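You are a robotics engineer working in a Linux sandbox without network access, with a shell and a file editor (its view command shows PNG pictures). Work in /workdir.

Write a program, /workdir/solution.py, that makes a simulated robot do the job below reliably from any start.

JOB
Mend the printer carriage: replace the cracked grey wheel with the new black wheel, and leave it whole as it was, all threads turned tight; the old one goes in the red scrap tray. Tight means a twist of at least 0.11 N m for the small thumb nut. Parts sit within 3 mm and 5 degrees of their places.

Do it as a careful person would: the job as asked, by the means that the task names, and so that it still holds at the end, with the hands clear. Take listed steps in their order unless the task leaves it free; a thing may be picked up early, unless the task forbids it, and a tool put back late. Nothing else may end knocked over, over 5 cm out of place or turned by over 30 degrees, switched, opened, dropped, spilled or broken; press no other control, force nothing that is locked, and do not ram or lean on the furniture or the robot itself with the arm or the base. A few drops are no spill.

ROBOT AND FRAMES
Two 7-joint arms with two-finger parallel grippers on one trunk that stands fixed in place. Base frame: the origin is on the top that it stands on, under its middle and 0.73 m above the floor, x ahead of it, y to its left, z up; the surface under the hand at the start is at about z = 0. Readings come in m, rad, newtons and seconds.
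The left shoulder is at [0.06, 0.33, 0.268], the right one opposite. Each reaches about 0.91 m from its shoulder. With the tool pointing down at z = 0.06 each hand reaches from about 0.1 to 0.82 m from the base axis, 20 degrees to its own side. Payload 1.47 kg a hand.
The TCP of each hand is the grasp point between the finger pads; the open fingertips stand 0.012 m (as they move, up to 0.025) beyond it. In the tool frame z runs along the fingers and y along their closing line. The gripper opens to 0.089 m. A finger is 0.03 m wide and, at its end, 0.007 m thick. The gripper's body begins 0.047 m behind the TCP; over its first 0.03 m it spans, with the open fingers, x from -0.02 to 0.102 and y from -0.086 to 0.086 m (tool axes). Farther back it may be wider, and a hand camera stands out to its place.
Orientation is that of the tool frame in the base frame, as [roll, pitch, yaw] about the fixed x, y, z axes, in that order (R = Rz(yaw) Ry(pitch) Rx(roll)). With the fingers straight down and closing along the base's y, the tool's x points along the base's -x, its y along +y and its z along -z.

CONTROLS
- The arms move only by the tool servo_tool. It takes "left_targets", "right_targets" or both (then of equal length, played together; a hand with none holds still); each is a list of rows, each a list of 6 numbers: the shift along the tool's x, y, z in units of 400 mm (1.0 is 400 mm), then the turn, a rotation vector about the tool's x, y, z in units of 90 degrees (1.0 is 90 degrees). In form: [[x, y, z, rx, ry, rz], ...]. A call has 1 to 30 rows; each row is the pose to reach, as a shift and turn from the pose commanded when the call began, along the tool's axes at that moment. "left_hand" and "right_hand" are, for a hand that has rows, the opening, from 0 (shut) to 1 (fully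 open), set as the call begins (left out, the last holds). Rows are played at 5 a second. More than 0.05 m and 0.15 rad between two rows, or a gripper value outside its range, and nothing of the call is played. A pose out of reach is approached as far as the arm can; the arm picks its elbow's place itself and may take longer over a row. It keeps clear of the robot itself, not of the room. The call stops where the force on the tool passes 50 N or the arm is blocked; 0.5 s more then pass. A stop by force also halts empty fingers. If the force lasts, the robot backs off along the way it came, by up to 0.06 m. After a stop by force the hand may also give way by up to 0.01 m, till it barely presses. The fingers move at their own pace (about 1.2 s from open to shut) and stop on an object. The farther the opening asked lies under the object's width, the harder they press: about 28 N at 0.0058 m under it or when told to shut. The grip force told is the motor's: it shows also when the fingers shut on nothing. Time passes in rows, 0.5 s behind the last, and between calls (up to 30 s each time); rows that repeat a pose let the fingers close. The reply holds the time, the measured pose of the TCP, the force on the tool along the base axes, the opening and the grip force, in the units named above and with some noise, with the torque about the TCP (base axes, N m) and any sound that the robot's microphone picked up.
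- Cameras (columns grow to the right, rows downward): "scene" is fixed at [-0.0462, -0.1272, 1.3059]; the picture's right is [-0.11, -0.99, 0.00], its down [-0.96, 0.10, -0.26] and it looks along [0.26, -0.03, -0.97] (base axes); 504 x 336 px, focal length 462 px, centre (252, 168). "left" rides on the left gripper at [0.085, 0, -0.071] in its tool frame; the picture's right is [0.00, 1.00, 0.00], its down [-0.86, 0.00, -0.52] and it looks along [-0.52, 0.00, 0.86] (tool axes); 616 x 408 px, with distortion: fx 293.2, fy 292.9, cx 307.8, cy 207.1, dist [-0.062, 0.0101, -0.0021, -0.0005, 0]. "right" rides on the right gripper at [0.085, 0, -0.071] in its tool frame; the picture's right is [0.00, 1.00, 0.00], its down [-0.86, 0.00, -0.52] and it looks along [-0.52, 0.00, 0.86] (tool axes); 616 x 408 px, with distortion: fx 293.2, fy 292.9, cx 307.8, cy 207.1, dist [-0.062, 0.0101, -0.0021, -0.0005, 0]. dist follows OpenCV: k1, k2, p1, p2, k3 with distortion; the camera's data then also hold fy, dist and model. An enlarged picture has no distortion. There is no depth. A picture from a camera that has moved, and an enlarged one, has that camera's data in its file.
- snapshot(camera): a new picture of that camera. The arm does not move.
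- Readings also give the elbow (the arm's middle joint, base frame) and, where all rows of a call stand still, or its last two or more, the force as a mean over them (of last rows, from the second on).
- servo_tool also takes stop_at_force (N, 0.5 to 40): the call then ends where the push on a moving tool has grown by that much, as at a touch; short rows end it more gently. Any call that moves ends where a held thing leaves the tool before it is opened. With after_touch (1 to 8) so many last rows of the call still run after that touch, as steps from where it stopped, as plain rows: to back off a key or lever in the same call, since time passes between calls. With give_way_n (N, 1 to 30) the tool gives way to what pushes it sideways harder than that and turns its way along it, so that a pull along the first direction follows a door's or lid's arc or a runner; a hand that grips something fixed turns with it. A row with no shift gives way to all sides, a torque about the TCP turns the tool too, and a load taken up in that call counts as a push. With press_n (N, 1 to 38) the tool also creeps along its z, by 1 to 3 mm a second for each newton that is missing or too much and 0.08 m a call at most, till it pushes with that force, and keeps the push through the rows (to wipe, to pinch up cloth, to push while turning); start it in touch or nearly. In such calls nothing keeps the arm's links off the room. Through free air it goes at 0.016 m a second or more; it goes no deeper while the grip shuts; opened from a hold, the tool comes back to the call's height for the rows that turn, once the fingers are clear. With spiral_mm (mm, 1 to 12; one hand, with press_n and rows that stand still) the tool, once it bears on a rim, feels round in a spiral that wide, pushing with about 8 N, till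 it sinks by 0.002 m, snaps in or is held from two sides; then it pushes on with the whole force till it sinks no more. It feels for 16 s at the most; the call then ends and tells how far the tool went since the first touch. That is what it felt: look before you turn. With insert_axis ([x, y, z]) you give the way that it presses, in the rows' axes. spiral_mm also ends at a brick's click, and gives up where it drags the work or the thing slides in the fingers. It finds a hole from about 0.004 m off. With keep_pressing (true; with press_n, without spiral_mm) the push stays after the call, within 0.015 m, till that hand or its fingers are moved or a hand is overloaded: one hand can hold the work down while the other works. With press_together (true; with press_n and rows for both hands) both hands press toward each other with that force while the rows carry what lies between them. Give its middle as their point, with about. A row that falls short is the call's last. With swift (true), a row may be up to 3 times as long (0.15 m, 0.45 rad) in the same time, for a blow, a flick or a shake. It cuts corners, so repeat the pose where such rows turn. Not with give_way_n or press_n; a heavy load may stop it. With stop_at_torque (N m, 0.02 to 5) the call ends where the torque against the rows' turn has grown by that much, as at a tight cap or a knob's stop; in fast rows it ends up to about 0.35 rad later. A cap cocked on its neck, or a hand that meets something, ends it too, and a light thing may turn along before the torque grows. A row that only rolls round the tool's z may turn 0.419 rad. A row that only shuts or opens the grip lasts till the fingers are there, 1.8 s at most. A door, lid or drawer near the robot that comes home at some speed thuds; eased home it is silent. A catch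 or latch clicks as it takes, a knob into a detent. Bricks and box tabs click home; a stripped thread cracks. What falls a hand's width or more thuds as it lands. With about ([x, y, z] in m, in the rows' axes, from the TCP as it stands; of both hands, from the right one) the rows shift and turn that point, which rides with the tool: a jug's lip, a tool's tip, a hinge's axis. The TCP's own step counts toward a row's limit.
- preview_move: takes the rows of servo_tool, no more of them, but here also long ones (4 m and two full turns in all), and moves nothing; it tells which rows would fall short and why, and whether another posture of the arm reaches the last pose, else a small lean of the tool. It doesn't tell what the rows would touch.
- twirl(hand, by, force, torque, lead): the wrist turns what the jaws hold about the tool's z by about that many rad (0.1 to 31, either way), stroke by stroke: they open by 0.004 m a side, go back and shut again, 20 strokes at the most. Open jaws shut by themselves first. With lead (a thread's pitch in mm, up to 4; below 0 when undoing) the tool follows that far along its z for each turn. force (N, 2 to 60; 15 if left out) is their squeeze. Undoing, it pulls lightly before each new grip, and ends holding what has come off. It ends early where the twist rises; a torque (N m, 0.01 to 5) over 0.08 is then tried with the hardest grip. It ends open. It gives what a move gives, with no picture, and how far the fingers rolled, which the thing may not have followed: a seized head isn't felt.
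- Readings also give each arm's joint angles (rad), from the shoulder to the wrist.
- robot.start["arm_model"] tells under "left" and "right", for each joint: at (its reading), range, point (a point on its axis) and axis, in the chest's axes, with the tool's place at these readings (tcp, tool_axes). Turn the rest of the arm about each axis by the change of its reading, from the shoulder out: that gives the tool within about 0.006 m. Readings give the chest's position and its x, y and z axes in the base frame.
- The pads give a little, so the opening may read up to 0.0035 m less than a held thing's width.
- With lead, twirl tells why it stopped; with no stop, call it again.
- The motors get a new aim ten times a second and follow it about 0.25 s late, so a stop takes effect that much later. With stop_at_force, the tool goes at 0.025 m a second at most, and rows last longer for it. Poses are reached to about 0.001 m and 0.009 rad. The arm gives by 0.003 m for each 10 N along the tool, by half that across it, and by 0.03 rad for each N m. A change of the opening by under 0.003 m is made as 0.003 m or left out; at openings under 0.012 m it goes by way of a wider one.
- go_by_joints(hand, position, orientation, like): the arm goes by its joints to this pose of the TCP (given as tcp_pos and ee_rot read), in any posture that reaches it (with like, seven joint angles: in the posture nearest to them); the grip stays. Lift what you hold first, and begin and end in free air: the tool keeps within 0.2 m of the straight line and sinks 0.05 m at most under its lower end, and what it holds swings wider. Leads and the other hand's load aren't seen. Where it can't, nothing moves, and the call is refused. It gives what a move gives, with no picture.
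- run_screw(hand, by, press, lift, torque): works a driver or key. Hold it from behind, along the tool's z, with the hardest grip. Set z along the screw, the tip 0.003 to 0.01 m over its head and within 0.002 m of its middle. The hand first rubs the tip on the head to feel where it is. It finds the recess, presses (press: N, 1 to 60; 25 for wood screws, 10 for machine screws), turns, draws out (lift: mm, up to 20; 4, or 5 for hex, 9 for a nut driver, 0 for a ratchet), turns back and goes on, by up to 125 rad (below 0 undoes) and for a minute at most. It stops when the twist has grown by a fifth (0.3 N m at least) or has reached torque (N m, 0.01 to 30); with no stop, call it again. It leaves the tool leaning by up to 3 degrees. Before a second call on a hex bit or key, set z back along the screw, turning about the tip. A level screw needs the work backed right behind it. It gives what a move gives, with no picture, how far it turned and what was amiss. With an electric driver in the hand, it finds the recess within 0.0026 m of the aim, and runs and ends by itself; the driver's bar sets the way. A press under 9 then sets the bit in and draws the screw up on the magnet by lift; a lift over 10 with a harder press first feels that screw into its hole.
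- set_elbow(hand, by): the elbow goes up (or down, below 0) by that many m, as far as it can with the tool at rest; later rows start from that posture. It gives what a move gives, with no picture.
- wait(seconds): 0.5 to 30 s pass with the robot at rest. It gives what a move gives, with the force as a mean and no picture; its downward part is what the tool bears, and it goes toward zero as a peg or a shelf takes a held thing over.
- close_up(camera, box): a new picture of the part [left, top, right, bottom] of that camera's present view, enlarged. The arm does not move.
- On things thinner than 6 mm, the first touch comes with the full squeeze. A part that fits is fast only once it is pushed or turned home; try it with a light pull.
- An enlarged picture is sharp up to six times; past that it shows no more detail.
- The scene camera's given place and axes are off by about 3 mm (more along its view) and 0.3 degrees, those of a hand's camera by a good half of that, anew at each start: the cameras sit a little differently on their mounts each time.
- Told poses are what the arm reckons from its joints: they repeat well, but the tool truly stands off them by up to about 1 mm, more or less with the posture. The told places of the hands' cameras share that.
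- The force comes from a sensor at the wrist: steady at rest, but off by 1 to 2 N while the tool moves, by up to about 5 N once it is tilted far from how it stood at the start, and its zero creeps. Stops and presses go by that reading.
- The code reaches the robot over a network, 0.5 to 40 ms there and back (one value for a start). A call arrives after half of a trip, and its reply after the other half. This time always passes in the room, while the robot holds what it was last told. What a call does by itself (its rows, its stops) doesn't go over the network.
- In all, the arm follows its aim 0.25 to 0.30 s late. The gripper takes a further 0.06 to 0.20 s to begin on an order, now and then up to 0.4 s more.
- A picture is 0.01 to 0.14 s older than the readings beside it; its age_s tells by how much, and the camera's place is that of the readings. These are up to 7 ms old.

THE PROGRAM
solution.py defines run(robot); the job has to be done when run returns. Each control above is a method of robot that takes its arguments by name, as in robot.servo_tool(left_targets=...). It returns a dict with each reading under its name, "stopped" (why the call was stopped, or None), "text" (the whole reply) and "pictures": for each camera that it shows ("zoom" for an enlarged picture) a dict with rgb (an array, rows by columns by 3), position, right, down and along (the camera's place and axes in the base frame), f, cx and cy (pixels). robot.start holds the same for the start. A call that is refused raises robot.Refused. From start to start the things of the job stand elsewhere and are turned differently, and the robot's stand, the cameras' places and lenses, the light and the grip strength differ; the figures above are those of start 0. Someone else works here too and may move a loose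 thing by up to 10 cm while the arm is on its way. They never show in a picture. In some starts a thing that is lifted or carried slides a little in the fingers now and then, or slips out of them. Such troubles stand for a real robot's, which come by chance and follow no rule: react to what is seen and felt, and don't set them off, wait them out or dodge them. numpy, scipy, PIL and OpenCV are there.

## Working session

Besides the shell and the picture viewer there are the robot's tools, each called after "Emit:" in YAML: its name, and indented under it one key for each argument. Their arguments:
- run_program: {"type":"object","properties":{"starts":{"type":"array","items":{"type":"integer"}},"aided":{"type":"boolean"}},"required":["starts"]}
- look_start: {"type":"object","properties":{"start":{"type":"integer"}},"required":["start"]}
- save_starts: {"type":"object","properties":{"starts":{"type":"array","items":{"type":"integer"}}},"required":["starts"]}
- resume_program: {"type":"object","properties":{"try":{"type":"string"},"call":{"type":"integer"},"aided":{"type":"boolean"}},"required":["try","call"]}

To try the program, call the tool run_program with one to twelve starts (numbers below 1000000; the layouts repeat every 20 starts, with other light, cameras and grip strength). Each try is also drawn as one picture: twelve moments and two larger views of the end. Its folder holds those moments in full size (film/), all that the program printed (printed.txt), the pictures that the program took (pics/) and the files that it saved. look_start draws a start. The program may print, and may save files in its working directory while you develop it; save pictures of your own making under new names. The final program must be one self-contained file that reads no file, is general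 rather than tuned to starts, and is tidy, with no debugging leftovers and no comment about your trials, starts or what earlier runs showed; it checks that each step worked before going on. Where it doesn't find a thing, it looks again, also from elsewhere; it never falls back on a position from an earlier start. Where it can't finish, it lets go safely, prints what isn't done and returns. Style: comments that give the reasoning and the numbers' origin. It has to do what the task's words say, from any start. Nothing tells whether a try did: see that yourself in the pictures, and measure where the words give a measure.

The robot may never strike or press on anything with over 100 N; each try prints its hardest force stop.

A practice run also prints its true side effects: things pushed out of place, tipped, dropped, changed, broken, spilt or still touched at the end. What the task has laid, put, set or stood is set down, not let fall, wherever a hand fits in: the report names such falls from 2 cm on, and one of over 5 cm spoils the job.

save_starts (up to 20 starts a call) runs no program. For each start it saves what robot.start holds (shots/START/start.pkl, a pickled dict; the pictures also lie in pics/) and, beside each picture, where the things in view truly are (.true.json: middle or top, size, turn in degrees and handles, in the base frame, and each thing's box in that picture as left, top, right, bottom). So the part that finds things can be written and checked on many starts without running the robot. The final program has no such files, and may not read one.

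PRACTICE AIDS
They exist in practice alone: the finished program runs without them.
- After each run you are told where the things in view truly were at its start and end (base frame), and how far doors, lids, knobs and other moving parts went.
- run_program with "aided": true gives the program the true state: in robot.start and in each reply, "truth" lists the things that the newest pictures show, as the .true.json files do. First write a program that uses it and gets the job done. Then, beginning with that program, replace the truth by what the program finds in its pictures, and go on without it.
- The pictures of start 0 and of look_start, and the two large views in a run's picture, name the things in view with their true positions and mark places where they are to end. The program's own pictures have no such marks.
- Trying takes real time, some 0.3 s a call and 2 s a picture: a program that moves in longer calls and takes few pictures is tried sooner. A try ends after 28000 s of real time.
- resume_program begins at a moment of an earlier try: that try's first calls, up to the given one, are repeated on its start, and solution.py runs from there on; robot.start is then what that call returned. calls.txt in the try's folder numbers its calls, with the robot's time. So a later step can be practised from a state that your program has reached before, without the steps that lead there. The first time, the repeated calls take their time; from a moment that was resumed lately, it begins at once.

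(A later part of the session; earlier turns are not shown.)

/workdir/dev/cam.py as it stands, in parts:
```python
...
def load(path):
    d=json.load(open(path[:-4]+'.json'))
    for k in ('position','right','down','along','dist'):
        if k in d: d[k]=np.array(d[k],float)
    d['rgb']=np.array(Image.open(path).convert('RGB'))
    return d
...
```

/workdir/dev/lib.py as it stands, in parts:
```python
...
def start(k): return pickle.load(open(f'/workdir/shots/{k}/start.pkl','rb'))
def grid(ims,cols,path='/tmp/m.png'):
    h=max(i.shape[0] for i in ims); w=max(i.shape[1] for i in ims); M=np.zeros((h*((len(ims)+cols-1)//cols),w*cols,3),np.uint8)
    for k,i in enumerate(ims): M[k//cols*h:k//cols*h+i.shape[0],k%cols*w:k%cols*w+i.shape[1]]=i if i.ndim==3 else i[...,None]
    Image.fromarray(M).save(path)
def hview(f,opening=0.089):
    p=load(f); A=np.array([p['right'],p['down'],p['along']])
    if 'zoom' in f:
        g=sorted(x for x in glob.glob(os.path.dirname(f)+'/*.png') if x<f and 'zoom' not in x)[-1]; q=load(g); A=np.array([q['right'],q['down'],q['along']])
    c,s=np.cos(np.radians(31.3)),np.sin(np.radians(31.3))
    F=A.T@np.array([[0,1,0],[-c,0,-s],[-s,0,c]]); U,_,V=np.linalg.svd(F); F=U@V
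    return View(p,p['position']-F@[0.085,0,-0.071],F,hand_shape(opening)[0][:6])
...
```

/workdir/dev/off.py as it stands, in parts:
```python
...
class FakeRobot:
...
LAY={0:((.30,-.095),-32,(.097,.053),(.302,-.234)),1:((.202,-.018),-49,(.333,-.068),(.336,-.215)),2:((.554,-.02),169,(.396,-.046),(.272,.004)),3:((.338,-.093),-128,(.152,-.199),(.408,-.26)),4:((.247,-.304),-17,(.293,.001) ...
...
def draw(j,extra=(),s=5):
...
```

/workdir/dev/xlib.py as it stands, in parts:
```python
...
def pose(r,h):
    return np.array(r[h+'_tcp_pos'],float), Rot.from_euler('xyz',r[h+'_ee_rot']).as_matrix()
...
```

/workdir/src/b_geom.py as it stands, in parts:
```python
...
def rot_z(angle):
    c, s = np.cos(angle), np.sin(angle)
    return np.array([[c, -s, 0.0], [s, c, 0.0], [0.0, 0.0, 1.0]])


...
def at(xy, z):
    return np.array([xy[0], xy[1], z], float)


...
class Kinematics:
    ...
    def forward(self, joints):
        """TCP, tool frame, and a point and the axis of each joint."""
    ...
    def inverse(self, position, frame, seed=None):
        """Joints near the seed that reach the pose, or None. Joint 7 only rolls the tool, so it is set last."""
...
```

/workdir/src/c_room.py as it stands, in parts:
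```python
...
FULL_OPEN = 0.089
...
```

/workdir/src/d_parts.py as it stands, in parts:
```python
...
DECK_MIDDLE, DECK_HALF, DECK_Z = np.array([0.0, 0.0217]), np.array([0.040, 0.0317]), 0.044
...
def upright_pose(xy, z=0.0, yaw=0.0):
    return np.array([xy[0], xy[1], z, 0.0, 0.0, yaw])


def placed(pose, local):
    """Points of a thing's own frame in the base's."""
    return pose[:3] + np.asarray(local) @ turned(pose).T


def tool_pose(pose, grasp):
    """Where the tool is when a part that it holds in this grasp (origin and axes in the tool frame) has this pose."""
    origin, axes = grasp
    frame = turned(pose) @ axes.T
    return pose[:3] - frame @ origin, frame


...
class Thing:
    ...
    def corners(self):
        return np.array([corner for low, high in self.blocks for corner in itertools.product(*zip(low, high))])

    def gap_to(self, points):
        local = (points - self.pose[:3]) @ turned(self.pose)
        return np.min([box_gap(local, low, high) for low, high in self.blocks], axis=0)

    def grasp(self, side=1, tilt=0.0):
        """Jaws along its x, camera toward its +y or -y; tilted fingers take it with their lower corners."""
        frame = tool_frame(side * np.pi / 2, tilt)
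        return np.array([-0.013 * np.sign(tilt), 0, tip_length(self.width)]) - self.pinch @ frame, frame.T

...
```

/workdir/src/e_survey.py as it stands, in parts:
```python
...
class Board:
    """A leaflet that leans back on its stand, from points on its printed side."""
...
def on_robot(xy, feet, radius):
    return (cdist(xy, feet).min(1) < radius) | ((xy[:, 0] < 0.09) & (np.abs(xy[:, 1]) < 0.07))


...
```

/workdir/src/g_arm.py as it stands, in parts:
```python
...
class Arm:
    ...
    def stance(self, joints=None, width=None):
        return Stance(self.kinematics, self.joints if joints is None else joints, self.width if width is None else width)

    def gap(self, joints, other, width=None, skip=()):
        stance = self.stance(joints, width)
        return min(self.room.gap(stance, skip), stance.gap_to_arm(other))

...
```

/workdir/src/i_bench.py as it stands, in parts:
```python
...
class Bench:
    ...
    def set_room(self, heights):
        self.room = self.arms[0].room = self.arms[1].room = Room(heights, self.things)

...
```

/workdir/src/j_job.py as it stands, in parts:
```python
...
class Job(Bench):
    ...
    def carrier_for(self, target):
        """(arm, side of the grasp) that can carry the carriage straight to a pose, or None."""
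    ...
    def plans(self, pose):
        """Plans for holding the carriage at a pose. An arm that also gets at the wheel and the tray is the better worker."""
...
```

Emit:
run_program:
  starts: [24,25,26,30,32,33,34,35,36,37,38,39]
  aided: true

```text
start 24: the program ran to its end; ended at 54 s after 45 calls; force stops 0; side effects: none; picture: runs/019_start24/film.png
truly, at the start (base frame, m): print head middle [0.25, -0.293, 0.044], turned -17.0 degrees; black wheel middle [0.293, 0.001, 0.005], turned 81.0 degrees; black wheel middle [0.232, -0.254, 0.059], turned -17.0 degrees; black wheel middle [0.286, -0.271, 0.059], turned -17.0 degrees; back plate middle [0.253, -0.283, 0.07], turned -17.0 degrees; small thumb nut middle [0.247, -0.304, 0.084], turned -17.0 degrees; small thumb nut middle [0.232, -0.254, 0.084], turned -17.0 degrees; small thumb nut middle [0.286, -0.271, 0.084], turned -17.0 degrees; cracked grey wheel middle [0.247, -0.304, 0.059], turned -17.0 degrees; red scrap tray top [0.405, -0.102, 0.004], turned -127.0 degrees; brown flat box left back ear middle [0.395, -0.588, 0.002], turned to 0.0 degrees (shut 90.0, open 0.0); leaflet middle [0.59, -0.139, 0.133], turned -90.0 degrees; brown flat box left side middle [0.283, -0.588, 0.002], turned to 0.0 degrees (shut 90.0, open 0.0); brown flat box left lid wing middle [0.506, -0.598, 0.002], turned to 0.0 degrees (shut 90.0, open 0.0); red scrap tray middle [0.405, -0.102, 0.012], turned -127.0 degrees; brown flat box back wall middle [0.396, -0.7, 0.002], turned to -0.0 degrees (shut 90.0, open 0.0)
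truly, at the end (base frame, m): print head middle [0.25, -0.293, 0.044], turned -17.0 degrees; black wheel middle [0.293, 0.001, 0.005], turned 81.0 degrees; black wheel middle [0.232, -0.254, 0.059], turned -17.0 degrees; black wheel middle [0.286, -0.271, 0.059], turned -17.0 degrees; back plate middle [0.253, -0.283, 0.07], turned -17.0 degrees; small thumb nut middle [0.247, -0.304, 0.084], turned -17.0 degrees; small thumb nut middle [0.232, -0.254, 0.084], turned -17.0 degrees; small thumb nut middle [0.286, -0.271, 0.084], turned -17.0 degrees; cracked grey wheel middle [0.247, -0.304, 0.059], turned -17.0 degrees; red scrap tray top [0.405, -0.102, 0.004], turned -127.0 degrees; red scrap tray middle [0.405, -0.102, 0.012], turned -127.0 degrees; resin pawn middle [0.37, 0.27, 0.022], turned -180.0 degrees; corner post middle [0.305, 0.295, 0.035], turned -90.0 degrees; leaflet middle [0.59, -0.139, 0.133], turned -90.0 degrees; corner post middle [0.305, 0.36, 0.035], turned 0.0 degrees; mold base middle [0.37, 0.53, 0.049], turned -90.0 degrees
truly, parts that move: brown flat box left back ear turns from 90 (shut) to 0 (open) degrees: 0 at the start, 0 to 0 on the way, 0 at the end; brown flat box left side turns from 90 (shut) to 0 (open) degrees: 0 at the start, 0 to 0 on the way, 0 at the end; brown flat box left lid wing turns from 90 (shut) to 0 (open) degrees: 0 at the start, 0 to 0 on the way, 0 at the end; brown flat box back wall turns from 90 (shut) to 0 (open) degrees: -0 at the start, -0 to -0 on the way, -0 at the end; brown flat box left front ear turns from 90 (shut) to 0 (open) degrees: -0 at the start, -0 to -0 on the way, -0 at the end
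The new wheel is on, the nuts are tight, and the old wheel is in the tray.
calls 45 clock 53.6 real 128

start 25: the program ran to its end; ended at 53 s after 44 calls; force stops 0; side effects: none; picture: runs/019_start25/film.png
truly, at the start (base frame, m): print head middle [0.326, -0.181, 0.044], turned -50.0 degrees; spacer middle [0.318, -0.188, 0.05], turned -50.0 degrees; black wheel middle [0.261, -0.073, 0.005], turned 63.0 degrees; black wheel middle [0.333, -0.139, 0.059], turned -50.0 degrees; spacer middle [0.369, -0.182, 0.05], turned -50.0 degrees; black wheel middle [0.369, -0.182, 0.059], turned -50.0 degrees; back plate middle [0.335, -0.174, 0.07], turned -50.0 degrees; small thumb nut middle [0.318, -0.188, 0.084], turned -50.0 degrees; small thumb nut middle [0.333, -0.139, 0.084], turned -50.0 degrees; small thumb nut middle [0.369, -0.182, 0.084], turned -50.0 degrees; cracked grey wheel middle [0.318, -0.188, 0.059], turned -50.0 degrees; red scrap tray top [0.274, -0.328, 0.004], turned -152.0 degrees; leaflet middle [0.546, -0.26, 0.133], turned -99.0 degrees; brown flat box left back ear middle [0.395, -0.688, 0.002], turned to 0.0 degrees (shut 90.0, open 0.0); brown flat box left side middle [0.283, -0.688, 0.002], turned to 0.0 degrees (shut 90.0, open 0.0); red scrap tray middle [0.274, -0.328, 0.012], turned -152.0 degrees
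truly, at the end (base frame, m): print head middle [0.326, -0.181, 0.044], turned -50.0 degrees; black wheel middle [0.261, -0.073, 0.005], turned 63.0 degrees; black wheel middle [0.333, -0.139, 0.059], turned -50.0 degrees; black wheel middle [0.369, -0.182, 0.059], turned -50.0 degrees; back plate middle [0.335, -0.174, 0.07], turned -50.0 degrees; small thumb nut middle [0.318, -0.188, 0.084], turned -50.0 degrees; small thumb nut middle [0.333, -0.139, 0.084], turned -50.0 degrees; small thumb nut middle [0.369, -0.182, 0.084], turned -50.0 degrees; cracked grey wheel middle [0.318, -0.188, 0.059], turned -50.0 degrees; red scrap tray top [0.274, -0.328, 0.004], turned -152.0 degrees; red scrap tray middle [0.274, -0.328, 0.012], turned -152.0 degrees; corner post middle [0.24, 0.195, 0.035], turned -90.0 degrees; corner post middle [0.305, 0.195, 0.035], turned -90.0 degrees; resin pawn middle [0.37, 0.17, 0.022], turned 180.0 degrees; leaflet middle [0.546, -0.26, 0.133], turned -99.0 degrees; resin bishop middle [0.445, 0.17, 0.028], turned 180.0 degrees
truly, parts that move: brown flat box left back ear turns from 90 (shut) to 0 (open) degrees: 0 at the start, 0 to 0 on the way, 0 at the end; brown flat box left side turns from 90 (shut) to 0 (open) degrees: 0 at the start, 0 to 0 on the way, 0 at the end; brown flat box left lid wing turns from 90 (shut) to 0 (open) degrees: 0 at the start, 0 to 0 on the way, 0 at the end
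The new wheel is on, the nuts are tight, and the old wheel is in the tray.
calls 44 clock 52.5 real 134

start 26: the program ran to its end; ended at 52 s after 44 calls; force stops 0; side effects: none; picture: runs/019_start26/film.png
truly, at the start (base frame, m): print head middle [0.343, -0.162, 0.044], turned -107.0 degrees; black wheel middle [0.12, -0.191, 0.005], turned -141.0 degrees; black wheel middle [0.382, -0.145, 0.059], turned -107.0 degrees; black wheel middle [0.365, -0.198, 0.059], turned -107.0 degrees; back plate middle [0.353, -0.165, 0.07], turned -107.0 degrees; small thumb nut middle [0.332, -0.159, 0.084], turned -107.0 degrees; small thumb nut middle [0.382, -0.145, 0.084], turned -107.0 degrees; small thumb nut middle [0.365, -0.198, 0.084], turned -107.0 degrees; cracked grey wheel middle [0.332, -0.159, 0.059], turned -107.0 degrees; red scrap tray top [0.3, -0.31, 0.004], turned -90.0 degrees; leaflet middle [0.537, -0.102, 0.133], turned -95.0 degrees; red scrap tray middle [0.3, -0.31, 0.012], turned -90.0 degrees; brown flat box left back ear middle [0.395, -0.588, 0.002], turned to 0.0 degrees (shut 90.0, open 0.0); brown flat box left side middle [0.283, -0.588, 0.002], turned to 0.0 degrees (shut 90.0, open 0.0); resin pawn middle [0.37, 0.27, 0.022], turned 180.0 degrees; resin bishop middle [0.445, 0.27, 0.028], turned 180.0 degrees
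truly, at the end (base frame, m): print head middle [0.343, -0.162, 0.044], turned -107.0 degrees; black wheel middle [0.12, -0.191, 0.005], turned -141.0 degrees; black wheel middle [0.382, -0.145, 0.059], turned -107.0 degrees; black wheel middle [0.365, -0.198, 0.059], turned -107.0 degrees; back plate middle [0.353, -0.165, 0.07], turned -107.0 degrees; small thumb nut middle [0.332, -0.159, 0.084], turned -107.0 degrees; small thumb nut middle [0.382, -0.145, 0.084], turned -107.0 degrees; small thumb nut middle [0.365, -0.198, 0.084], turned -107.0 degrees; cracked grey wheel middle [0.332, -0.159, 0.059], turned -107.0 degrees; red scrap tray top [0.3, -0.31, 0.004], turned -90.0 degrees; red scrap tray middle [0.3, -0.31, 0.012], turned -90.0 degrees; leaflet middle [0.537, -0.102, 0.133], turned -95.0 degrees; resin bishop middle [0.445, 0.27, 0.028], turned 180.0 degrees; brown flat box left front ear middle [0.171, -0.588, 0.002], turned to -0.0 degrees (shut 90.0, open 0.0); brown flat box left side middle [0.283, -0.588, 0.002], turned to 0.0 degrees (shut 90.0, open 0.0)
truly, parts that move: brown flat box left back ear turns from 90 (shut) to 0 (open) degrees: 0 at the start, 0 to 0 on the way, 0 at the end; brown flat box left side turns from 90 (shut) to 0 (open) degrees: 0 at the start, 0 to 0 on the way, 0 at the end; brown flat box left lid wing turns from 90 (shut) to 0 (open) degrees: 0 at the start, 0 to 0 on the way, 0 at the end; brown flat box left front ear turns from 90 (shut) to 0 (open) degrees: -0 at the start, -0 to -0 on the way, -0 at the end
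The new wheel is on, the nuts are tight, and the old wheel is in the tray.
calls 44 clock 51.8 real 132

start 30: the program ran to its end; ended at 54 s after 45 calls; force stops 0; side effects: none; picture: runs/019_start30/film.png
truly, at the start (base frame, m): print head middle [0.205, -0.25, 0.044], turned -171.0 degrees; black wheel middle [0.153, 0.046, 0.005], turned 164.0 degrees; black wheel middle [0.182, -0.286, 0.059], turned -171.0 degrees; back plate middle [0.206, -0.261, 0.07], turned -171.0 degrees; small thumb nut middle [0.203, -0.24, 0.084], turned -171.0 degrees; small thumb nut middle [0.237, -0.278, 0.084], turned -171.0 degrees; small thumb nut middle [0.182, -0.286, 0.084], turned -171.0 degrees; cracked grey wheel middle [0.203, -0.24, 0.059], turned -171.0 degrees; red scrap tray top [0.237, -0.093, 0.004], turned -67.0 degrees; leaflet middle [0.512, -0.258, 0.133], turned -102.0 degrees; red scrap tray middle [0.237, -0.093, 0.012], turned -67.0 degrees; brown flat box left lid wing middle [0.456, -0.648, 0.002], turned to 0.0 degrees (shut 90.0, open 0.0); brown flat box left back ear middle [0.345, -0.638, 0.002], turned to 0.0 degrees (shut 90.0, open 0.0); resin bishop middle [0.395, 0.22, 0.028], turned -180.0 degrees; brown flat box left side middle [0.233, -0.638, 0.002], turned to 0.0 degrees (shut 90.0, open 0.0); brown flat box lid middle [0.453, -0.75, 0.002], turned to 0.0 degrees (shut 90.0, open 0.0)
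truly, at the end (base frame, m): print head middle [0.205, -0.25, 0.044], turned -171.0 degrees; black wheel middle [0.153, 0.046, 0.005], turned 164.0 degrees; black wheel middle [0.237, -0.278, 0.059], turned -171.0 degrees; black wheel middle [0.182, -0.286, 0.059], turned -171.0 degrees; back plate middle [0.206, -0.261, 0.07], turned -171.0 degrees; small thumb nut middle [0.203, -0.24, 0.084], turned -171.0 degrees; small thumb nut middle [0.237, -0.278, 0.084], turned -171.0 degrees; small thumb nut middle [0.182, -0.286, 0.084], turned -171.0 degrees; cracked grey wheel middle [0.203, -0.24, 0.059], turned -171.0 degrees; red scrap tray top [0.237, -0.093, 0.004], turned -67.0 degrees; red scrap tray middle [0.237, -0.093, 0.012], turned -67.0 degrees; corner post middle [0.19, 0.245, 0.035], turned -90.0 degrees; corner post middle [0.255, 0.245, 0.035], turned -90.0 degrees; resin pawn middle [0.32, 0.22, 0.022], turned -180.0 degrees; corner post middle [0.19, 0.31, 0.035], turned 90.0 degrees; corner post middle [0.255, 0.31, 0.035], turned 0.0 degrees
truly, parts that move: brown flat box left lid wing turns from 90 (shut) to 0 (open) degrees: 0 at the start, 0 to 0 on the way, 0 at the end; brown flat box left back ear turns from 90 (shut) to 0 (open) degrees: 0 at the start, 0 to 0 on the way, 0 at the end; brown flat box left side turns from 90 (shut) to 0 (open) degrees: 0 at the start, 0 to 0 on the way, 0 at the end; brown flat box lid turns from 90 (shut) to 0 (open) degrees: 0 at the start, 0 to 0 on the way, 0 at the end; brown flat box back wall turns from 90 (shut) to 0 (open) degrees: -0 at the start, -0 to -0 on the way, -0 at the end; brown flat box lid flap turns from 90 (shut) to 0 (open) degrees: 0 at the start, 0 to 0 on the way, 0 at the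 end; brown flat box left front ear turns from 90 (shut) to 0 (open) degrees: -0 at the start, -0 to -0 on the way, -0 at the end
The new wheel is on, the nuts are tight, and the old wheel is in the tray.
calls 45 clock 54.2 real 126

start 32: the program ran to its end; ended at 54 s after 44 calls; force stops 0; side effects: none; picture: runs/019_start32/film.png
truly, at the start (base frame, m): print head middle [0.377, -0.087, 0.044], turned -57.0 degrees; black wheel middle [0.21, -0.248, 0.005], turned -174.0 degrees; black wheel middle [0.389, -0.046, 0.059], turned -57.0 degrees; black wheel middle [0.419, -0.093, 0.059], turned -57.0 degrees; back plate middle [0.386, -0.081, 0.07], turned -57.0 degrees; small thumb nut middle [0.368, -0.093, 0.084], turned -57.0 degrees; small thumb nut middle [0.389, -0.046, 0.084], turned -57.0 degrees; small thumb nut middle [0.419, -0.093, 0.084], turned -57.0 degrees; cracked grey wheel middle [0.368, -0.093, 0.059], turned -57.0 degrees; red scrap tray top [0.31, -0.269, 0.004], turned 146.0 degrees; resin bishop middle [0.445, 0.17, 0.028], turned 180.0 degrees; resin pawn middle [0.37, 0.17, 0.022], turned 180.0 degrees; resin rook middle [0.425, 0.245, 0.025], turned 180.0 degrees; red scrap tray middle [0.31, -0.269, 0.012], turned 146.0 degrees; leaflet middle [0.582, -0.363, 0.133], turned -83.0 degrees
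truly, at the end (base frame, m): print head middle [0.377, -0.087, 0.044], turned -57.0 degrees; spacer middle [0.368, -0.093, 0.05], turned -57.0 degrees; black wheel middle [0.21, -0.248, 0.005], turned -174.0 degrees; black wheel middle [0.389, -0.046, 0.059], turned -57.0 degrees; black wheel middle [0.419, -0.093, 0.059], turned -57.0 degrees; back plate middle [0.386, -0.081, 0.07], turned -57.0 degrees; small thumb nut middle [0.368, -0.093, 0.084], turned -57.0 degrees; small thumb nut middle [0.389, -0.046, 0.084], turned -57.0 degrees; small thumb nut middle [0.419, -0.093, 0.084], turned -57.0 degrees; cracked grey wheel middle [0.368, -0.093, 0.059], turned -57.0 degrees; red scrap tray top [0.31, -0.269, 0.004], turned 146.0 degrees; red scrap tray middle [0.31, -0.269, 0.012], turned 146.0 degrees; top frame middle [0.23, 0.43, 0.016], turned -90.0 degrees; leaflet middle [0.589, 0.43, 0.133], turned -90.0 degrees; leaflet middle [0.582, -0.363, 0.133], turned -83.0 degrees; corner post middle [0.24, 0.195, 0.035], turned -90.0 degrees
truly, parts that move: brown flat box left side turns from 90 (shut) to 0 (open) degrees: 0 at the start, 0 to 0 on the way, 0 at the end; brown flat box left back ear turns from 90 (shut) to 0 (open) degrees: 0 at the start, 0 to 0 on the way, 0 at the end; brown flat box left front ear turns from 90 (shut) to 0 (open) degrees: -0 at the start, -0 to -0 on the way, -0 at the end
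The new wheel is on, the nuts are tight, and the old wheel is in the tray.
calls 44 clock 53.7 real 131

start 33: the program ran to its end; ended at 52 s after 44 calls; force stops 0; side effects: none; picture: runs/019_start33/film.png
truly, at the start (base frame, m): print head middle [0.226, -0.066, 0.044], turned -46.0 degrees; black wheel middle [0.225, -0.365, 0.005], turned 159.0 degrees; black wheel middle [0.229, -0.024, 0.059], turned -46.0 degrees; back plate middle [0.233, -0.059, 0.07], turned -46.0 degrees; small thumb nut middle [0.218, -0.074, 0.084], turned -46.0 degrees; small thumb nut middle [0.229, -0.024, 0.084], turned -46.0 degrees; small thumb nut middle [0.268, -0.064, 0.084], turned -46.0 degrees; cracked grey wheel middle [0.218, -0.074, 0.059], turned -46.0 degrees; red scrap tray top [0.306, -0.24, 0.004], turned -9.0 degrees; leaflet middle [0.51, -0.3, 0.133], turned -77.0 degrees; resin bishop middle [0.395, 0.17, 0.028], turned -180.0 degrees; resin pawn middle [0.32, 0.17, 0.022], turned -180.0 degrees; red scrap tray middle [0.306, -0.24, 0.012], turned -9.0 degrees; resin rook middle [0.375, 0.245, 0.025], turned -180.0 degrees; corner post middle [0.255, 0.195, 0.035], turned -90.0 degrees; corner post middle [0.255, 0.26, 0.035], turned 0.0 degrees
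truly, at the end (base frame, m): print head middle [0.226, -0.066, 0.044], turned -46.0 degrees; spacer middle [0.218, -0.074, 0.05], turned -46.0 degrees; black wheel middle [0.225, -0.365, 0.005], turned 159.0 degrees; black wheel middle [0.229, -0.024, 0.059], turned -46.0 degrees; spacer middle [0.268, -0.064, 0.05], turned -46.0 degrees; black wheel middle [0.268, -0.064, 0.059], turned -46.0 degrees; back plate middle [0.233, -0.059, 0.07], turned -46.0 degrees; small thumb nut middle [0.218, -0.074, 0.084], turned -46.0 degrees; small thumb nut middle [0.229, -0.024, 0.084], turned -46.0 degrees; small thumb nut middle [0.268, -0.064, 0.084], turned -46.0 degrees; cracked grey wheel middle [0.218, -0.074, 0.059], turned -46.0 degrees; red scrap tray top [0.306, -0.24, 0.004], turned -9.0 degrees; red scrap tray middle [0.306, -0.24, 0.012], turned -9.0 degrees; leaflet middle [0.51, -0.3, 0.133], turned -77.0 degrees; leaflet middle [0.539, 0.43, 0.133], turned -90.0 degrees; mold base middle [0.32, 0.43, 0.049], turned -90.0 degrees
truly, parts that move: brown flat box left back ear turns from 90 (shut) to 0 (open) degrees: 0 at the start, 0 to 0 on the way, 0 at the end; brown flat box left side turns from 90 (shut) to 0 (open) degrees: 0 at the start, 0 to 0 on the way, 0 at the end
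The new wheel is on, the nuts are tight, and the old wheel is in the tray.
calls 44 clock 51.7 real 127

start 34: the program ran to its end; ended at 53 s after 45 calls; force stops 0; side effects: none; picture: runs/019_start34/film.png
truly, at the start (base frame, m): print head middle [0.135, -0.117, 0.044], turned -90.0 degrees; black wheel middle [0.331, -0.233, 0.005], turned 70.0 degrees; black wheel middle [0.167, -0.089, 0.059], turned -90.0 degrees; back plate middle [0.146, -0.117, 0.07], turned -90.0 degrees; small thumb nut middle [0.124, -0.117, 0.084], turned -90.0 degrees; small thumb nut middle [0.167, -0.089, 0.084], turned -90.0 degrees; small thumb nut middle [0.167, -0.145, 0.084], turned -90.0 degrees; cracked grey wheel middle [0.124, -0.117, 0.059], turned -90.0 degrees; red scrap tray top [0.369, -0.141, 0.004], turned -97.0 degrees; leaflet middle [0.559, -0.252, 0.133], turned -94.0 degrees; red scrap tray middle [0.369, -0.141, 0.012], turned -97.0 degrees; resin bishop middle [0.445, 0.17, 0.028], turned 180.0 degrees; resin pawn middle [0.37, 0.17, 0.022], turned 180.0 degrees; brown flat box left back ear middle [0.395, -0.688, 0.002], turned to 0.0 degrees (shut 90.0, open 0.0); brown flat box left side middle [0.283, -0.688, 0.002], turned to 0.0 degrees (shut 90.0, open 0.0); resin rook middle [0.425, 0.245, 0.025], turned 180.0 degrees
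truly, at the end (base frame, m): print head middle [0.135, -0.117, 0.044], turned -90.0 degrees; black wheel middle [0.331, -0.233, 0.005], turned 70.0 degrees; black wheel middle [0.167, -0.089, 0.059], turned -90.0 degrees; spacer middle [0.167, -0.145, 0.05], turned -90.0 degrees; black wheel middle [0.167, -0.145, 0.059], turned -90.0 degrees; back plate middle [0.146, -0.117, 0.07], turned -90.0 degrees; small thumb nut middle [0.124, -0.117, 0.084], turned -90.0 degrees; small thumb nut middle [0.167, -0.089, 0.084], turned -90.0 degrees; small thumb nut middle [0.167, -0.145, 0.084], turned -90.0 degrees; cracked grey wheel middle [0.124, -0.117, 0.059], turned -90.0 degrees; red scrap tray top [0.369, -0.141, 0.004], turned -97.0 degrees; red scrap tray middle [0.369, -0.141, 0.012], turned -97.0 degrees; leaflet middle [0.559, -0.252, 0.133], turned -94.0 degrees; mold base middle [0.37, 0.43, 0.049], turned -90.0 degrees; top frame middle [0.23, 0.43, 0.016], turned -90.0 degrees; leaflet middle [0.589, 0.43, 0.133], turned -90.0 degrees
truly, parts that move: brown flat box left back ear turns from 90 (shut) to 0 (open) degrees: 0 at the start, 0 to 0 on the way, 0 at the end; brown flat box left side turns from 90 (shut) to 0 (open) degrees: 0 at the start, 0 to 0 on the way, 0 at the end; brown flat box left lid wing turns from 90 (shut) to 0 (open) degrees: 0 at the start, 0 to 0 on the way, 0 at the end; brown flat box left front ear turns from 90 (shut) to 0 (open) degrees: -0 at the start, -0 to -0 on the way, -0 at the end
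The new wheel is on, the nuts are tight, and the old wheel is in the tray.
calls 45 clock 52.6 real 126

start 35: the program ran to its end; ended at 52 s after 44 calls; force stops 0; side effects: none; picture: runs/019_start35/film.png
truly, at the start (base frame, m): print head middle [0.306, -0.154, 0.044], turned -104.0 degrees; spacer middle [0.295, -0.151, 0.05], turned -104.0 degrees; black wheel middle [0.346, 0.0, 0.005], turned -94.0 degrees; black wheel middle [0.344, -0.135, 0.059], turned -104.0 degrees; black wheel middle [0.33, -0.189, 0.059], turned -104.0 degrees; back plate middle [0.316, -0.157, 0.07], turned -104.0 degrees; small thumb nut middle [0.295, -0.151, 0.084], turned -104.0 degrees; small thumb nut middle [0.344, -0.135, 0.084], turned -104.0 degrees; small thumb nut middle [0.33, -0.189, 0.084], turned -104.0 degrees; cracked grey wheel middle [0.295, -0.151, 0.059], turned -104.0 degrees; red scrap tray top [0.133, -0.149, 0.004], turned 105.0 degrees; leaflet middle [0.545, -0.16, 0.133], turned -91.0 degrees; brown flat box left back ear middle [0.345, -0.588, 0.002], turned to 0.0 degrees (shut 90.0, open 0.0); brown flat box left lid wing middle [0.456, -0.598, 0.002], turned to 0.0 degrees (shut 90.0, open 0.0); brown flat box left side middle [0.233, -0.588, 0.002], turned to 0.0 degrees (shut 90.0, open 0.0); brown flat box back wall middle [0.346, -0.7, 0.002], turned to -0.0 degrees (shut 90.0, open 0.0)
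truly, at the end (base frame, m): print head middle [0.306, -0.154, 0.044], turned -104.0 degrees; spacer middle [0.295, -0.151, 0.05], turned -104.0 degrees; black wheel middle [0.346, 0.0, 0.005], turned -94.0 degrees; black wheel middle [0.344, -0.135, 0.059], turned -104.0 degrees; black wheel middle [0.33, -0.189, 0.059], turned -104.0 degrees; back plate middle [0.316, -0.157, 0.07], turned -104.0 degrees; small thumb nut middle [0.295, -0.151, 0.084], turned -104.0 degrees; small thumb nut middle [0.344, -0.135, 0.084], turned -104.0 degrees; small thumb nut middle [0.33, -0.189, 0.084], turned -104.0 degrees; cracked grey wheel middle [0.295, -0.151, 0.059], turned -104.0 degrees; red scrap tray top [0.133, -0.149, 0.004], turned 105.0 degrees; leaflet middle [0.545, -0.16, 0.133], turned -91.0 degrees; resin pawn middle [0.32, 0.27, 0.022], turned -180.0 degrees; resin bishop middle [0.395, 0.27, 0.028], turned -180.0 degrees; red scrap tray middle [0.133, -0.149, 0.012], turned 105.0 degrees; corner post middle [0.255, 0.295, 0.035], turned -90.0 degrees
truly, parts that move: brown flat box left back ear turns from 90 (shut) to 0 (open) degrees: 0 at the start, 0 to 0 on the way, 0 at the end; brown flat box left lid wing turns from 90 (shut) to 0 (open) degrees: 0 at the start, 0 to 0 on the way, 0 at the end; brown flat box left side turns from 90 (shut) to 0 (open) degrees: 0 at the start, 0 to 0 on the way, 0 at the end; brown flat box back wall turns from 90 (shut) to 0 (open) degrees: -0 at the start, -0 to -0 on the way, -0 at the end
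The new wheel is on, the nuts are tight, and the old wheel is in the tray.
calls 44 clock 52.2 real 125

start 36: the program ran to its end; ended at 52 s after 45 calls; force stops 0; side effects: none; picture: runs/019_start36/film.png
truly, at the start (base frame, m): print head middle [0.214, 0.15, 0.044], turned -136.0 degrees; black wheel middle [0.339, -0.004, 0.005], turned -169.0 degrees; black wheel middle [0.256, 0.146, 0.059], turned -136.0 degrees; back plate middle [0.221, 0.142, 0.07], turned -136.0 degrees; small thumb nut middle [0.206, 0.158, 0.084], turned -136.0 degrees; small thumb nut middle [0.256, 0.146, 0.084], turned -136.0 degrees; small thumb nut middle [0.216, 0.107, 0.084], turned -136.0 degrees; red scrap tray top [0.193, -0.048, 0.004], turned 132.0 degrees; leaflet middle [0.501, 0.094, 0.133], turned -92.0 degrees; resin rook middle [0.375, 0.495, 0.025], turned -180.0 degrees; corner post middle [0.255, 0.445, 0.035], turned -90.0 degrees; resin bishop middle [0.395, 0.42, 0.028], turned -180.0 degrees; resin pawn middle [0.32, 0.42, 0.022], turned -180.0 degrees; corner post middle [0.255, 0.51, 0.035], turned 0.0 degrees; leaflet middle [0.539, 0.68, 0.133], turned -90.0 degrees; mold base middle [0.32, 0.68, 0.049], turned -90.0 degrees
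truly, at the end (base frame, m): print head middle [0.214, 0.15, 0.044], turned -136.0 degrees; black wheel middle [0.339, -0.004, 0.005], turned -169.0 degrees; spacer middle [0.256, 0.146, 0.05], turned -136.0 degrees; black wheel middle [0.256, 0.146, 0.059], turned -136.0 degrees; spacer middle [0.216, 0.107, 0.05], turned -136.0 degrees; black wheel middle [0.216, 0.107, 0.059], turned -136.0 degrees; back plate middle [0.221, 0.142, 0.07], turned -136.0 degrees; small thumb nut middle [0.206, 0.158, 0.084], turned -136.0 degrees; small thumb nut middle [0.256, 0.146, 0.084], turned -136.0 degrees; small thumb nut middle [0.216, 0.107, 0.084], turned -136.0 degrees; cracked grey wheel middle [0.206, 0.158, 0.059], turned -136.0 degrees; red scrap tray top [0.193, -0.048, 0.004], turned 132.0 degrees; leaflet middle [0.501, 0.094, 0.133], turned -92.0 degrees; red scrap tray middle [0.193, -0.048, 0.012], turned 132.0 degrees; corner post middle [0.255, 0.51, 0.035], turned 0.0 degrees; corner post middle [0.255, 0.445, 0.035], turned -90.0 degrees
truly, parts that move: brown flat box left lid wing turns from 90 (shut) to 0 (open) degrees: 0 at the start, 0 to 0 on the way, 0 at the end; brown flat box lid turns from 90 (shut) to 0 (open) degrees: 0 at the start, 0 to 0 on the way, 0 at the end; brown flat box left back ear turns from 90 (shut) to 0 (open) degrees: 0 at the start, 0 to 0 on the way, 0 at the end; brown flat box back wall turns from 90 (shut) to 0 (open) degrees: -0 at the start, -0 to -0 on the way, -0 at the end; brown flat box left side turns from 90 (shut) to 0 (open) degrees: 0 at the start, 0 to 0 on the way, 0 at the end
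The new wheel is on, the nuts are tight, and the old wheel is in the tray.
calls 45 clock 52.3 real 116

start 37: the program ran to its end; ended at 54 s after 44 calls; force stops 0; side effects: none; picture: runs/019_start37/film.png
truly, at the start (base frame, m): print head middle [0.357, -0.099, 0.044], turned -124.0 degrees; black wheel middle [0.155, -0.108, 0.005], turned -127.0 degrees; black wheel middle [0.399, -0.094, 0.059], turned -124.0 degrees; black wheel middle [0.368, -0.14, 0.059], turned -124.0 degrees; back plate middle [0.366, -0.105, 0.07], turned -124.0 degrees; small thumb nut middle [0.348, -0.093, 0.084], turned -124.0 degrees; small thumb nut middle [0.399, -0.094, 0.084], turned -124.0 degrees; small thumb nut middle [0.368, -0.14, 0.084], turned -124.0 degrees; cracked grey wheel middle [0.348, -0.093, 0.059], turned -124.0 degrees; red scrap tray top [0.195, -0.265, 0.004], turned -138.0 degrees; leaflet middle [0.54, -0.09, 0.133], turned -89.0 degrees; red scrap tray middle [0.195, -0.265, 0.012], turned -138.0 degrees; resin bishop middle [0.395, 0.22, 0.028], turned 180.0 degrees; resin pawn middle [0.32, 0.22, 0.022], turned 180.0 degrees; resin rook middle [0.375, 0.295, 0.025], turned 180.0 degrees
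truly, at the end (base frame, m): print head middle [0.357, -0.099, 0.044], turned -124.0 degrees; black wheel middle [0.155, -0.108, 0.005], turned -127.0 degrees; black wheel middle [0.399, -0.094, 0.059], turned -124.0 degrees; black wheel middle [0.368, -0.14, 0.059], turned -124.0 degrees; back plate middle [0.366, -0.105, 0.07], turned -124.0 degrees; small thumb nut middle [0.348, -0.093, 0.084], turned -124.0 degrees; small thumb nut middle [0.399, -0.094, 0.084], turned -124.0 degrees; small thumb nut middle [0.368, -0.14, 0.084], turned -124.0 degrees; cracked grey wheel middle [0.348, -0.093, 0.059], turned -124.0 degrees; red scrap tray top [0.195, -0.265, 0.004], turned -138.0 degrees; red scrap tray middle [0.195, -0.265, 0.012], turned -138.0 degrees; leaflet middle [0.54, -0.09, 0.133], turned -89.0 degrees
truly, parts that move: brown flat box left back ear turns from 90 (shut) to 0 (open) degrees: 0 at the start, 0 to 0 on the way, 0 at the end; brown flat box left side turns from 90 (shut) to 0 (open) degrees: 0 at the start, 0 to 0 on the way, 0 at the end; brown flat box left lid wing turns from 90 (shut) to 0 (open) degrees: 0 at the start, 0 to 0 on the way, 0 at the end; brown flat box left front ear turns from 90 (shut) to 0 (open) degrees: -0 at the start, -0 to -0 on the way, -0 at the end
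The new wheel is on, the nuts are tight, and the old wheel is in the tray.
calls 44 clock 54.2 real 125

start 38: the program ran to its end; ended at 54 s after 44 calls; force stops 0; side effects: none; picture: runs/019_start38/film.png
truly, at the start (base frame, m): print head middle [0.288, -0.098, 0.044], turned -85.0 degrees; black wheel middle [0.133, -0.191, 0.005], turned 50.0 degrees; black wheel middle [0.318, -0.068, 0.059], turned -85.0 degrees; black wheel middle [0.323, -0.123, 0.059], turned -85.0 degrees; back plate middle [0.299, -0.097, 0.07], turned -85.0 degrees; small thumb nut middle [0.277, -0.099, 0.084], turned -85.0 degrees; small thumb nut middle [0.318, -0.068, 0.084], turned -85.0 degrees; small thumb nut middle [0.323, -0.123, 0.084], turned -85.0 degrees; cracked grey wheel middle [0.277, -0.099, 0.059], turned -85.0 degrees; red scrap tray top [0.213, -0.281, 0.004], turned -179.0 degrees; leaflet middle [0.493, -0.244, 0.133], turned -97.0 degrees; resin bishop middle [0.445, 0.17, 0.028], turned 180.0 degrees; resin pawn middle [0.37, 0.17, 0.022], turned 180.0 degrees; resin rook middle [0.425, 0.245, 0.025], turned 180.0 degrees; red scrap tray middle [0.213, -0.281, 0.012], turned -179.0 degrees; brown flat box left back ear middle [0.395, -0.688, 0.002], turned to 0.0 degrees (shut 90.0, open 0.0)
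truly, at the end (base frame, m): print head middle [0.288, -0.098, 0.044], turned -85.0 degrees; black wheel middle [0.133, -0.191, 0.005], turned 50.0 degrees; black wheel middle [0.318, -0.068, 0.059], turned -85.0 degrees; black wheel middle [0.323, -0.123, 0.059], turned -85.0 degrees; back plate middle [0.299, -0.097, 0.07], turned -85.0 degrees; small thumb nut middle [0.277, -0.099, 0.084], turned -85.0 degrees; small thumb nut middle [0.318, -0.068, 0.084], turned -85.0 degrees; small thumb nut middle [0.323, -0.123, 0.084], turned -85.0 degrees; cracked grey wheel middle [0.277, -0.099, 0.059], turned -85.0 degrees; red scrap tray top [0.213, -0.281, 0.004], turned -179.0 degrees; red scrap tray middle [0.213, -0.281, 0.012], turned -179.0 degrees; leaflet middle [0.493, -0.244, 0.133], turned -97.0 degrees
truly, parts that move: brown flat box left back ear turns from 90 (shut) to 0 (open) degrees: 0 at the start, 0 to 0 on the way, 0 at the end; brown flat box left side turns from 90 (shut) to 0 (open) degrees: 0 at the start, 0 to 0 on the way, 0 at the end; brown flat box left front ear turns from 90 (shut) to 0 (open) degrees: -0 at the start, -0 to -0 on the way, -0 at the end
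The new wheel is on, the nuts are tight, and the old wheel is in the tray.
calls 44 clock 54.3 real 119

start 39: the program ran to its end; ended at 53 s after 45 calls; force stops 0; side effects: none; picture: runs/019_start39/film.png
truly, at the start (base frame, m): print head middle [0.298, -0.236, 0.044], turned -98.0 degrees; black wheel middle [0.38, -0.173, 0.005], turned -35.0 degrees; black wheel middle [0.333, -0.212, 0.059], turned -98.0 degrees; black wheel middle [0.326, -0.268, 0.059], turned -98.0 degrees; back plate middle [0.308, -0.237, 0.07], turned -98.0 degrees; small thumb nut middle [0.287, -0.234, 0.084], turned -97.0 degrees; small thumb nut middle [0.333, -0.212, 0.084], turned -97.0 degrees; small thumb nut middle [0.326, -0.268, 0.084], turned -97.0 degrees; cracked grey wheel middle [0.287, -0.234, 0.059], turned -98.0 degrees; red scrap tray top [0.3, -0.36, 0.004], turned -90.0 degrees; leaflet middle [0.539, -0.132, 0.133], turned -86.0 degrees; brown flat box left back ear middle [0.395, -0.638, 0.002], turned to 0.0 degrees (shut 90.0, open 0.0); red scrap tray middle [0.3, -0.36, 0.012], turned -90.0 degrees; brown flat box left side middle [0.283, -0.638, 0.002], turned to 0.0 degrees (shut 90.0, open 0.0); brown flat box left lid wing middle [0.506, -0.648, 0.002], turned to 0.0 degrees (shut 90.0, open 0.0); brown flat box back wall middle [0.395, -0.75, 0.002], turned to -0.0 degrees (shut 90.0, open 0.0)
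truly, at the end (base frame, m): print head middle [0.298, -0.236, 0.044], turned -98.0 degrees; black wheel middle [0.38, -0.173, 0.005], turned -35.0 degrees; black wheel middle [0.333, -0.212, 0.059], turned -98.0 degrees; black wheel middle [0.326, -0.268, 0.059], turned -98.0 degrees; back plate middle [0.308, -0.237, 0.07], turned -98.0 degrees; small thumb nut middle [0.287, -0.234, 0.084], turned -97.0 degrees; small thumb nut middle [0.333, -0.212, 0.084], turned -97.0 degrees; small thumb nut middle [0.326, -0.268, 0.084], turned -97.0 degrees; cracked grey wheel middle [0.287, -0.234, 0.059], turned -98.0 degrees; red scrap tray top [0.3, -0.36, 0.004], turned -90.0 degrees; leaflet middle [0.539, -0.132, 0.133], turned -86.0 degrees; red scrap tray middle [0.3, -0.36, 0.012], turned -90.0 degrees; mold base middle [0.37, 0.48, 0.049], turned -90.0 degrees; top frame middle [0.23, 0.48, 0.016], turned -90.0 degrees; corner post middle [0.305, 0.31, 0.035], turned 0.0 degrees; leaflet middle [0.589, 0.48, 0.133], turned -90.0 degrees
truly, parts that move: brown flat box left back ear turns from 90 (shut) to 0 (open) degrees: 0 at the start, 0 to 0 on the way, 0 at the end; brown flat box left side turns from 90 (shut) to 0 (open) degrees: 0 at the start, 0 to 0 on the way, 0 at the end; brown flat box left lid wing turns from 90 (shut) to 0 (open) degrees: 0 at the start, 0 to 0 on the way, 0 at the end; brown flat box back wall turns from 90 (shut) to 0 (open) degrees: -0 at the start, -0 to -0 on the way, -0 at the end; brown flat box left front ear turns from 90 (shut) to 0 (open) degrees: -0 at the start, -0 to -0 on the way, -0 at the end
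The new wheel is on, the nuts are tight, and the old wheel is in the tray.
calls 45 clock 53.1 real 116
```

```bash
cd /workdir; cat >> dev/off.py <<'EOF'
R2={int(d.split('start')[1]):d for d in glob.glob('/workdir/runs/019_start*')}
def rest_arms(j):
    for a in j.arms:
        p,F=a.kinematics.forward(a.rest_joints)[:2]; a.readings[a.name+'_joint angles']=a.rest_joints; a.readings[a.name+'_tcp_pos']=p; a.readings[a.name+'_ee_rot']=Rotation.from_matrix(F).as_euler('xyz'); a.aim=(p,F)
def sweeps2(d): return [[hview(f) for f in sorted(glob.glob(d+f'/pics/*_{h}.png'))[1:9]] for h in ('left','right')]
def job2(k):
    S=pickle.load(open(R2[k]+'/state.pkl','rb')); r=FakeRobot(k%20); r.start.update(S['start']); j=Job(r)
    for t,p in zip(j.things,S['poses']): t.pose=p
    j.boards=[]
    for d in S['boards']: x=Board.__new__(Board); x.__dict__.update(d); j.boards.append(x)
    j.set_room(S['H']); rest_arms(j); return j
EOF
cat > dev/t7.py <<'EOF'
exec(open('/workdir/dev/off.py').read())
ims=[]
for k in sorted(R2):
    t=time.time(); j=job2(k); P=j.plans(j.carriage.pose); c,yaw,w,tr=LAY[k%20]
    print(k,((j.carriage.pose[:2]-c)*1000).round(),((j.new.pose[:2]-w)*1000).round(),((j.tray.pose[:2]-tr)*1000).round(),len(j.boards),[(p.worker.name[0],p.side,int(np.degrees(p.slope)+.5),round(float(p.gap)*1000)) for p in P[:3]],round(time.time()-t,1),flush=True)
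    im=draw(j,s=3); cv2.putText(im,str(k),(5,20),0,.7,(255,0,0),2); ims.append(im)
grid(ims,4)
EOF
python dev/t7.py
```

```text
24 [2. 1.] [1. 2.] [2. 3.] 2 [('l', 1, 42, 4)] 1.3
25 [3. 0.] [1. 1.] [3. 1.] 2 [('r', 0, 42, 10), ('r', 0, 42, 10)] 0.9
26 [0. 1.] [-1.  1.] [1. 1.] 2 [('r', 1, 42, 9), ('r', 1, 42, 9), ('r', 1, 42, 9)] 0.8
30 [ 0. -1.] [-1. -1.] [0. 0.] 2 [] 0.6
32 [-1. -2.] [-0. -3.] [-1. -2.] 2 [('r', 0, 48, 5)] 1.6
33 [2. 1.] [2. 1.] [3. 3.] 2 [('l', 3, 42, 7), ('r', 0, 48, 5), ('r', 0, 48, 5)] 2.8
34 [ 1. -1.] [ 0. -1.] [ 0. -2.] 2 [] 1.3
35 [-1.  1.] [-2. -0.] [-4. -0.] 2 [('l', 2, 42, 10), ('l', 2, 42, 10), ('l', 2, 42, 10)] 1.9
36 [ 2. -1.] [ 1. -0.] [ 2. -1.] 1 [] 2.1
37 [ 0. -1.] [1. 1.] [2. 0.] 2 [('l', 2, 42, 9), ('l', 2, 42, 7), ('r', 1, 42, 8)] 1.7
38 [ 2. -2.] [ 2. -0.] [2. 0.] 2 [('l', 2, 42, 10), ('l', 2, 42, 10), ('l', 2, 42, 10)] 3.6
39 [-1.  1.] [-0.  2.] [1. 1.] 2 [('r', 0, 42, 10), ('r', 0, 42, 10), ('r', 0, 48, 5)] 2.9
```

View /tmp/m.png

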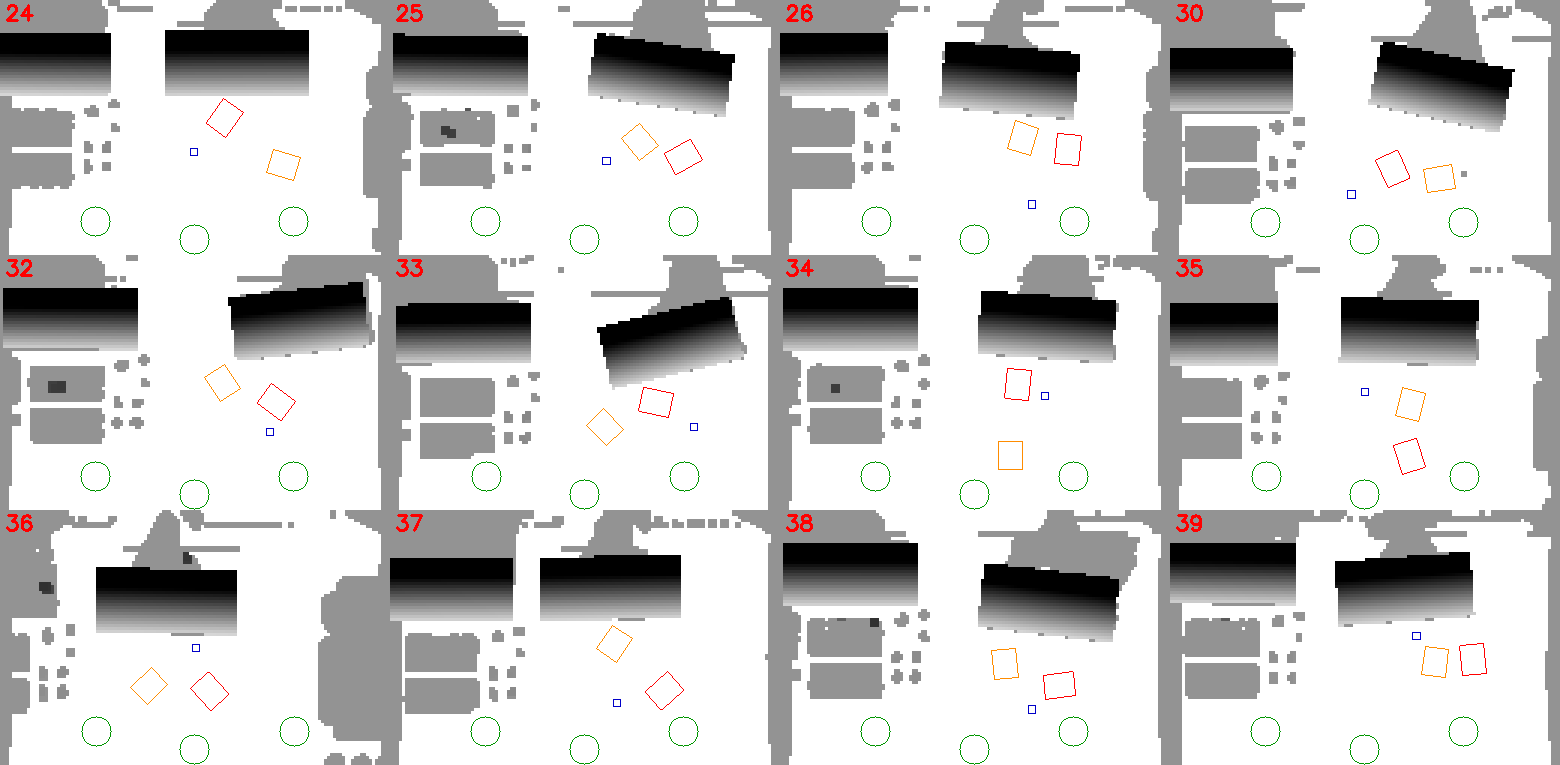

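```bash
cd /workdir; cat > dev/t8.py <<'EOF'
exec(open('/workdir/dev/off.py').read())
k=int(sys.argv[1]); j=job2(k); C=j.carriage; p0=C.pose; mid=placed(p0,at(DECK_MIDDLE,0))
print('start grasps',[(a.name,s,round(1000*a.gap(q,a.other.stance(),FULL_OPEN,[C]))) for a in j.arms for s in (1,-1) for q in [a.kinematics.inverse(*tool_pose(p0,C.grasp(s)))] if q is not None])
cands=[]
for d in (0,0.05,0.1,0.15):
    for a in np.arange(8 if d else 1)*np.pi/4:
        for t in np.radians([0,30,-30,60,-60,90,-90,135,-135,180]):
            pl=mid+d*rot_z(a)[:,0]; cands.append((d+0.04*abs(t),d,a,t,upright_pose(pl-rot_z(p0[5]+t)@at(DECK_MIDDLE,0),0,p0[5]+t)))
cands.sort(key=lambda c:c[0]); t0=time.time(); n=0; hits=0
for c,d,a,t,p in cands:
    if j.room.gap_to(placed(p,C.corners()),[C]).min()<0.015 or on_robot(p[None,:2],j.feet,0.12)[0]: continue
    car=j.carrier_for(p)
    if not car: continue
    n+=1; P=j.plans(p); g=max([x.gap for x in P],default=0)
    if g>0.007: hits+=1; print(n,round(time.time()-t0),d,int(np.degrees(a)),int(np.degrees(t)),car[0].name,car[1],[(x.worker.name[0],x.side,round(float(x.gap)*1000)) for x in P[:3]],flush=True)
    if hits>=6 or time.time()-t0>200: break
print('done',n,time.time()-t0)
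EOF
(python dev/t8.py 30 > /tmp/o30 & python dev/t8.py 34 > /tmp/o34; wait; python dev/t8.py 36 > /tmp/o36 & python dev/t8.py 24 >/tmp/o24; wait); tail -n 20 /tmp/o30 /tmp/o34 /tmp/o36 /tmp/o24
```

```text
==> /tmp/o30 <==
start grasps [('left', 1, 9), ('left', -1, 9)]
done 20 30.92276668548584

==> /tmp/o34 <==
start grasps [('left', 1, 43), ('left', -1, 43), ('right', 1, 44), ('right', -1, 43)]
3 5 0 0 -29 right 1 [('l', 3, 7), ('l', 3, 7), ('l', 3, 7)]
4 9 0 0 59 left 1 [('r', 2, 10), ('l', 2, 10), ('l', 2, 10)]
5 10 0 0 -59 right 1 [('l', 0, 10)]
6 12 0.05 0 0 right 1 [('r', 0, 10), ('r', 0, 10), ('r', 0, 10)]
7 14 0.05 45 0 right 1 [('r', 0, 10), ('r', 0, 10), ('r', 0, 10)]
9 19 0.05 315 0 left 1 [('r', 0, 10), ('r', 0, 10), ('r', 0, 10)]
done 9 19.0105140209198

==> /tmp/o36 <==
start grasps [('left', 1, 61), ('left', -1, 61), ('right', 1, 69), ('right', -1, 67)]
6 11 0.05 0 0 right 1 [('l', 2, 10), ('l', 2, 10), ('l', 2, 10)]
7 12 0.05 45 0 right 1 [('l', 2, 10), ('l', 2, 10), ('l', 2, 10)]
11 19 0.05 225 0 right 1 [('r', 3, 8)]
13 23 0.05 315 0 right 1 [('l', 2, 10), ('l', 2, 10), ('l', 2, 10)]
16 29 0.05 0 29 right 1 [('r', 0, 8), ('r', 0, 8), ('r', 0, 8)]
17 32 0.05 0 -29 right 1 [('r', 2, 10), ('l', 2, 10), ('l', 2, 10)]
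done 17 31.53819465637207

==> /tmp/o24 <==
start grasps [('left', 1, 7), ('left', -1, 7)]
4 7 0.05 0 0 left 1 [('l', 1, 9), ('l', 1, 9), ('l', 1, 9)]
5 10 0.05 45 0 left 1 [('l', 2, 10), ('l', 2, 10), ('l', 1, 9)]
6 12 0.05 90 0 left 1 [('l', 2, 10), ('l', 2, 10), ('r', 0, 10)]
7 15 0.05 315 0 left 1 [('l', 1, 9), ('l', 1, 9), ('l', 1, 9)]
9 17 0 0 -90 left 1 [('l', 2, 10)]
10 18 0.05 0 29 left -1 [('r', 3, 7), ('r', 3, 7)]
done 10 18.343106746673584
```

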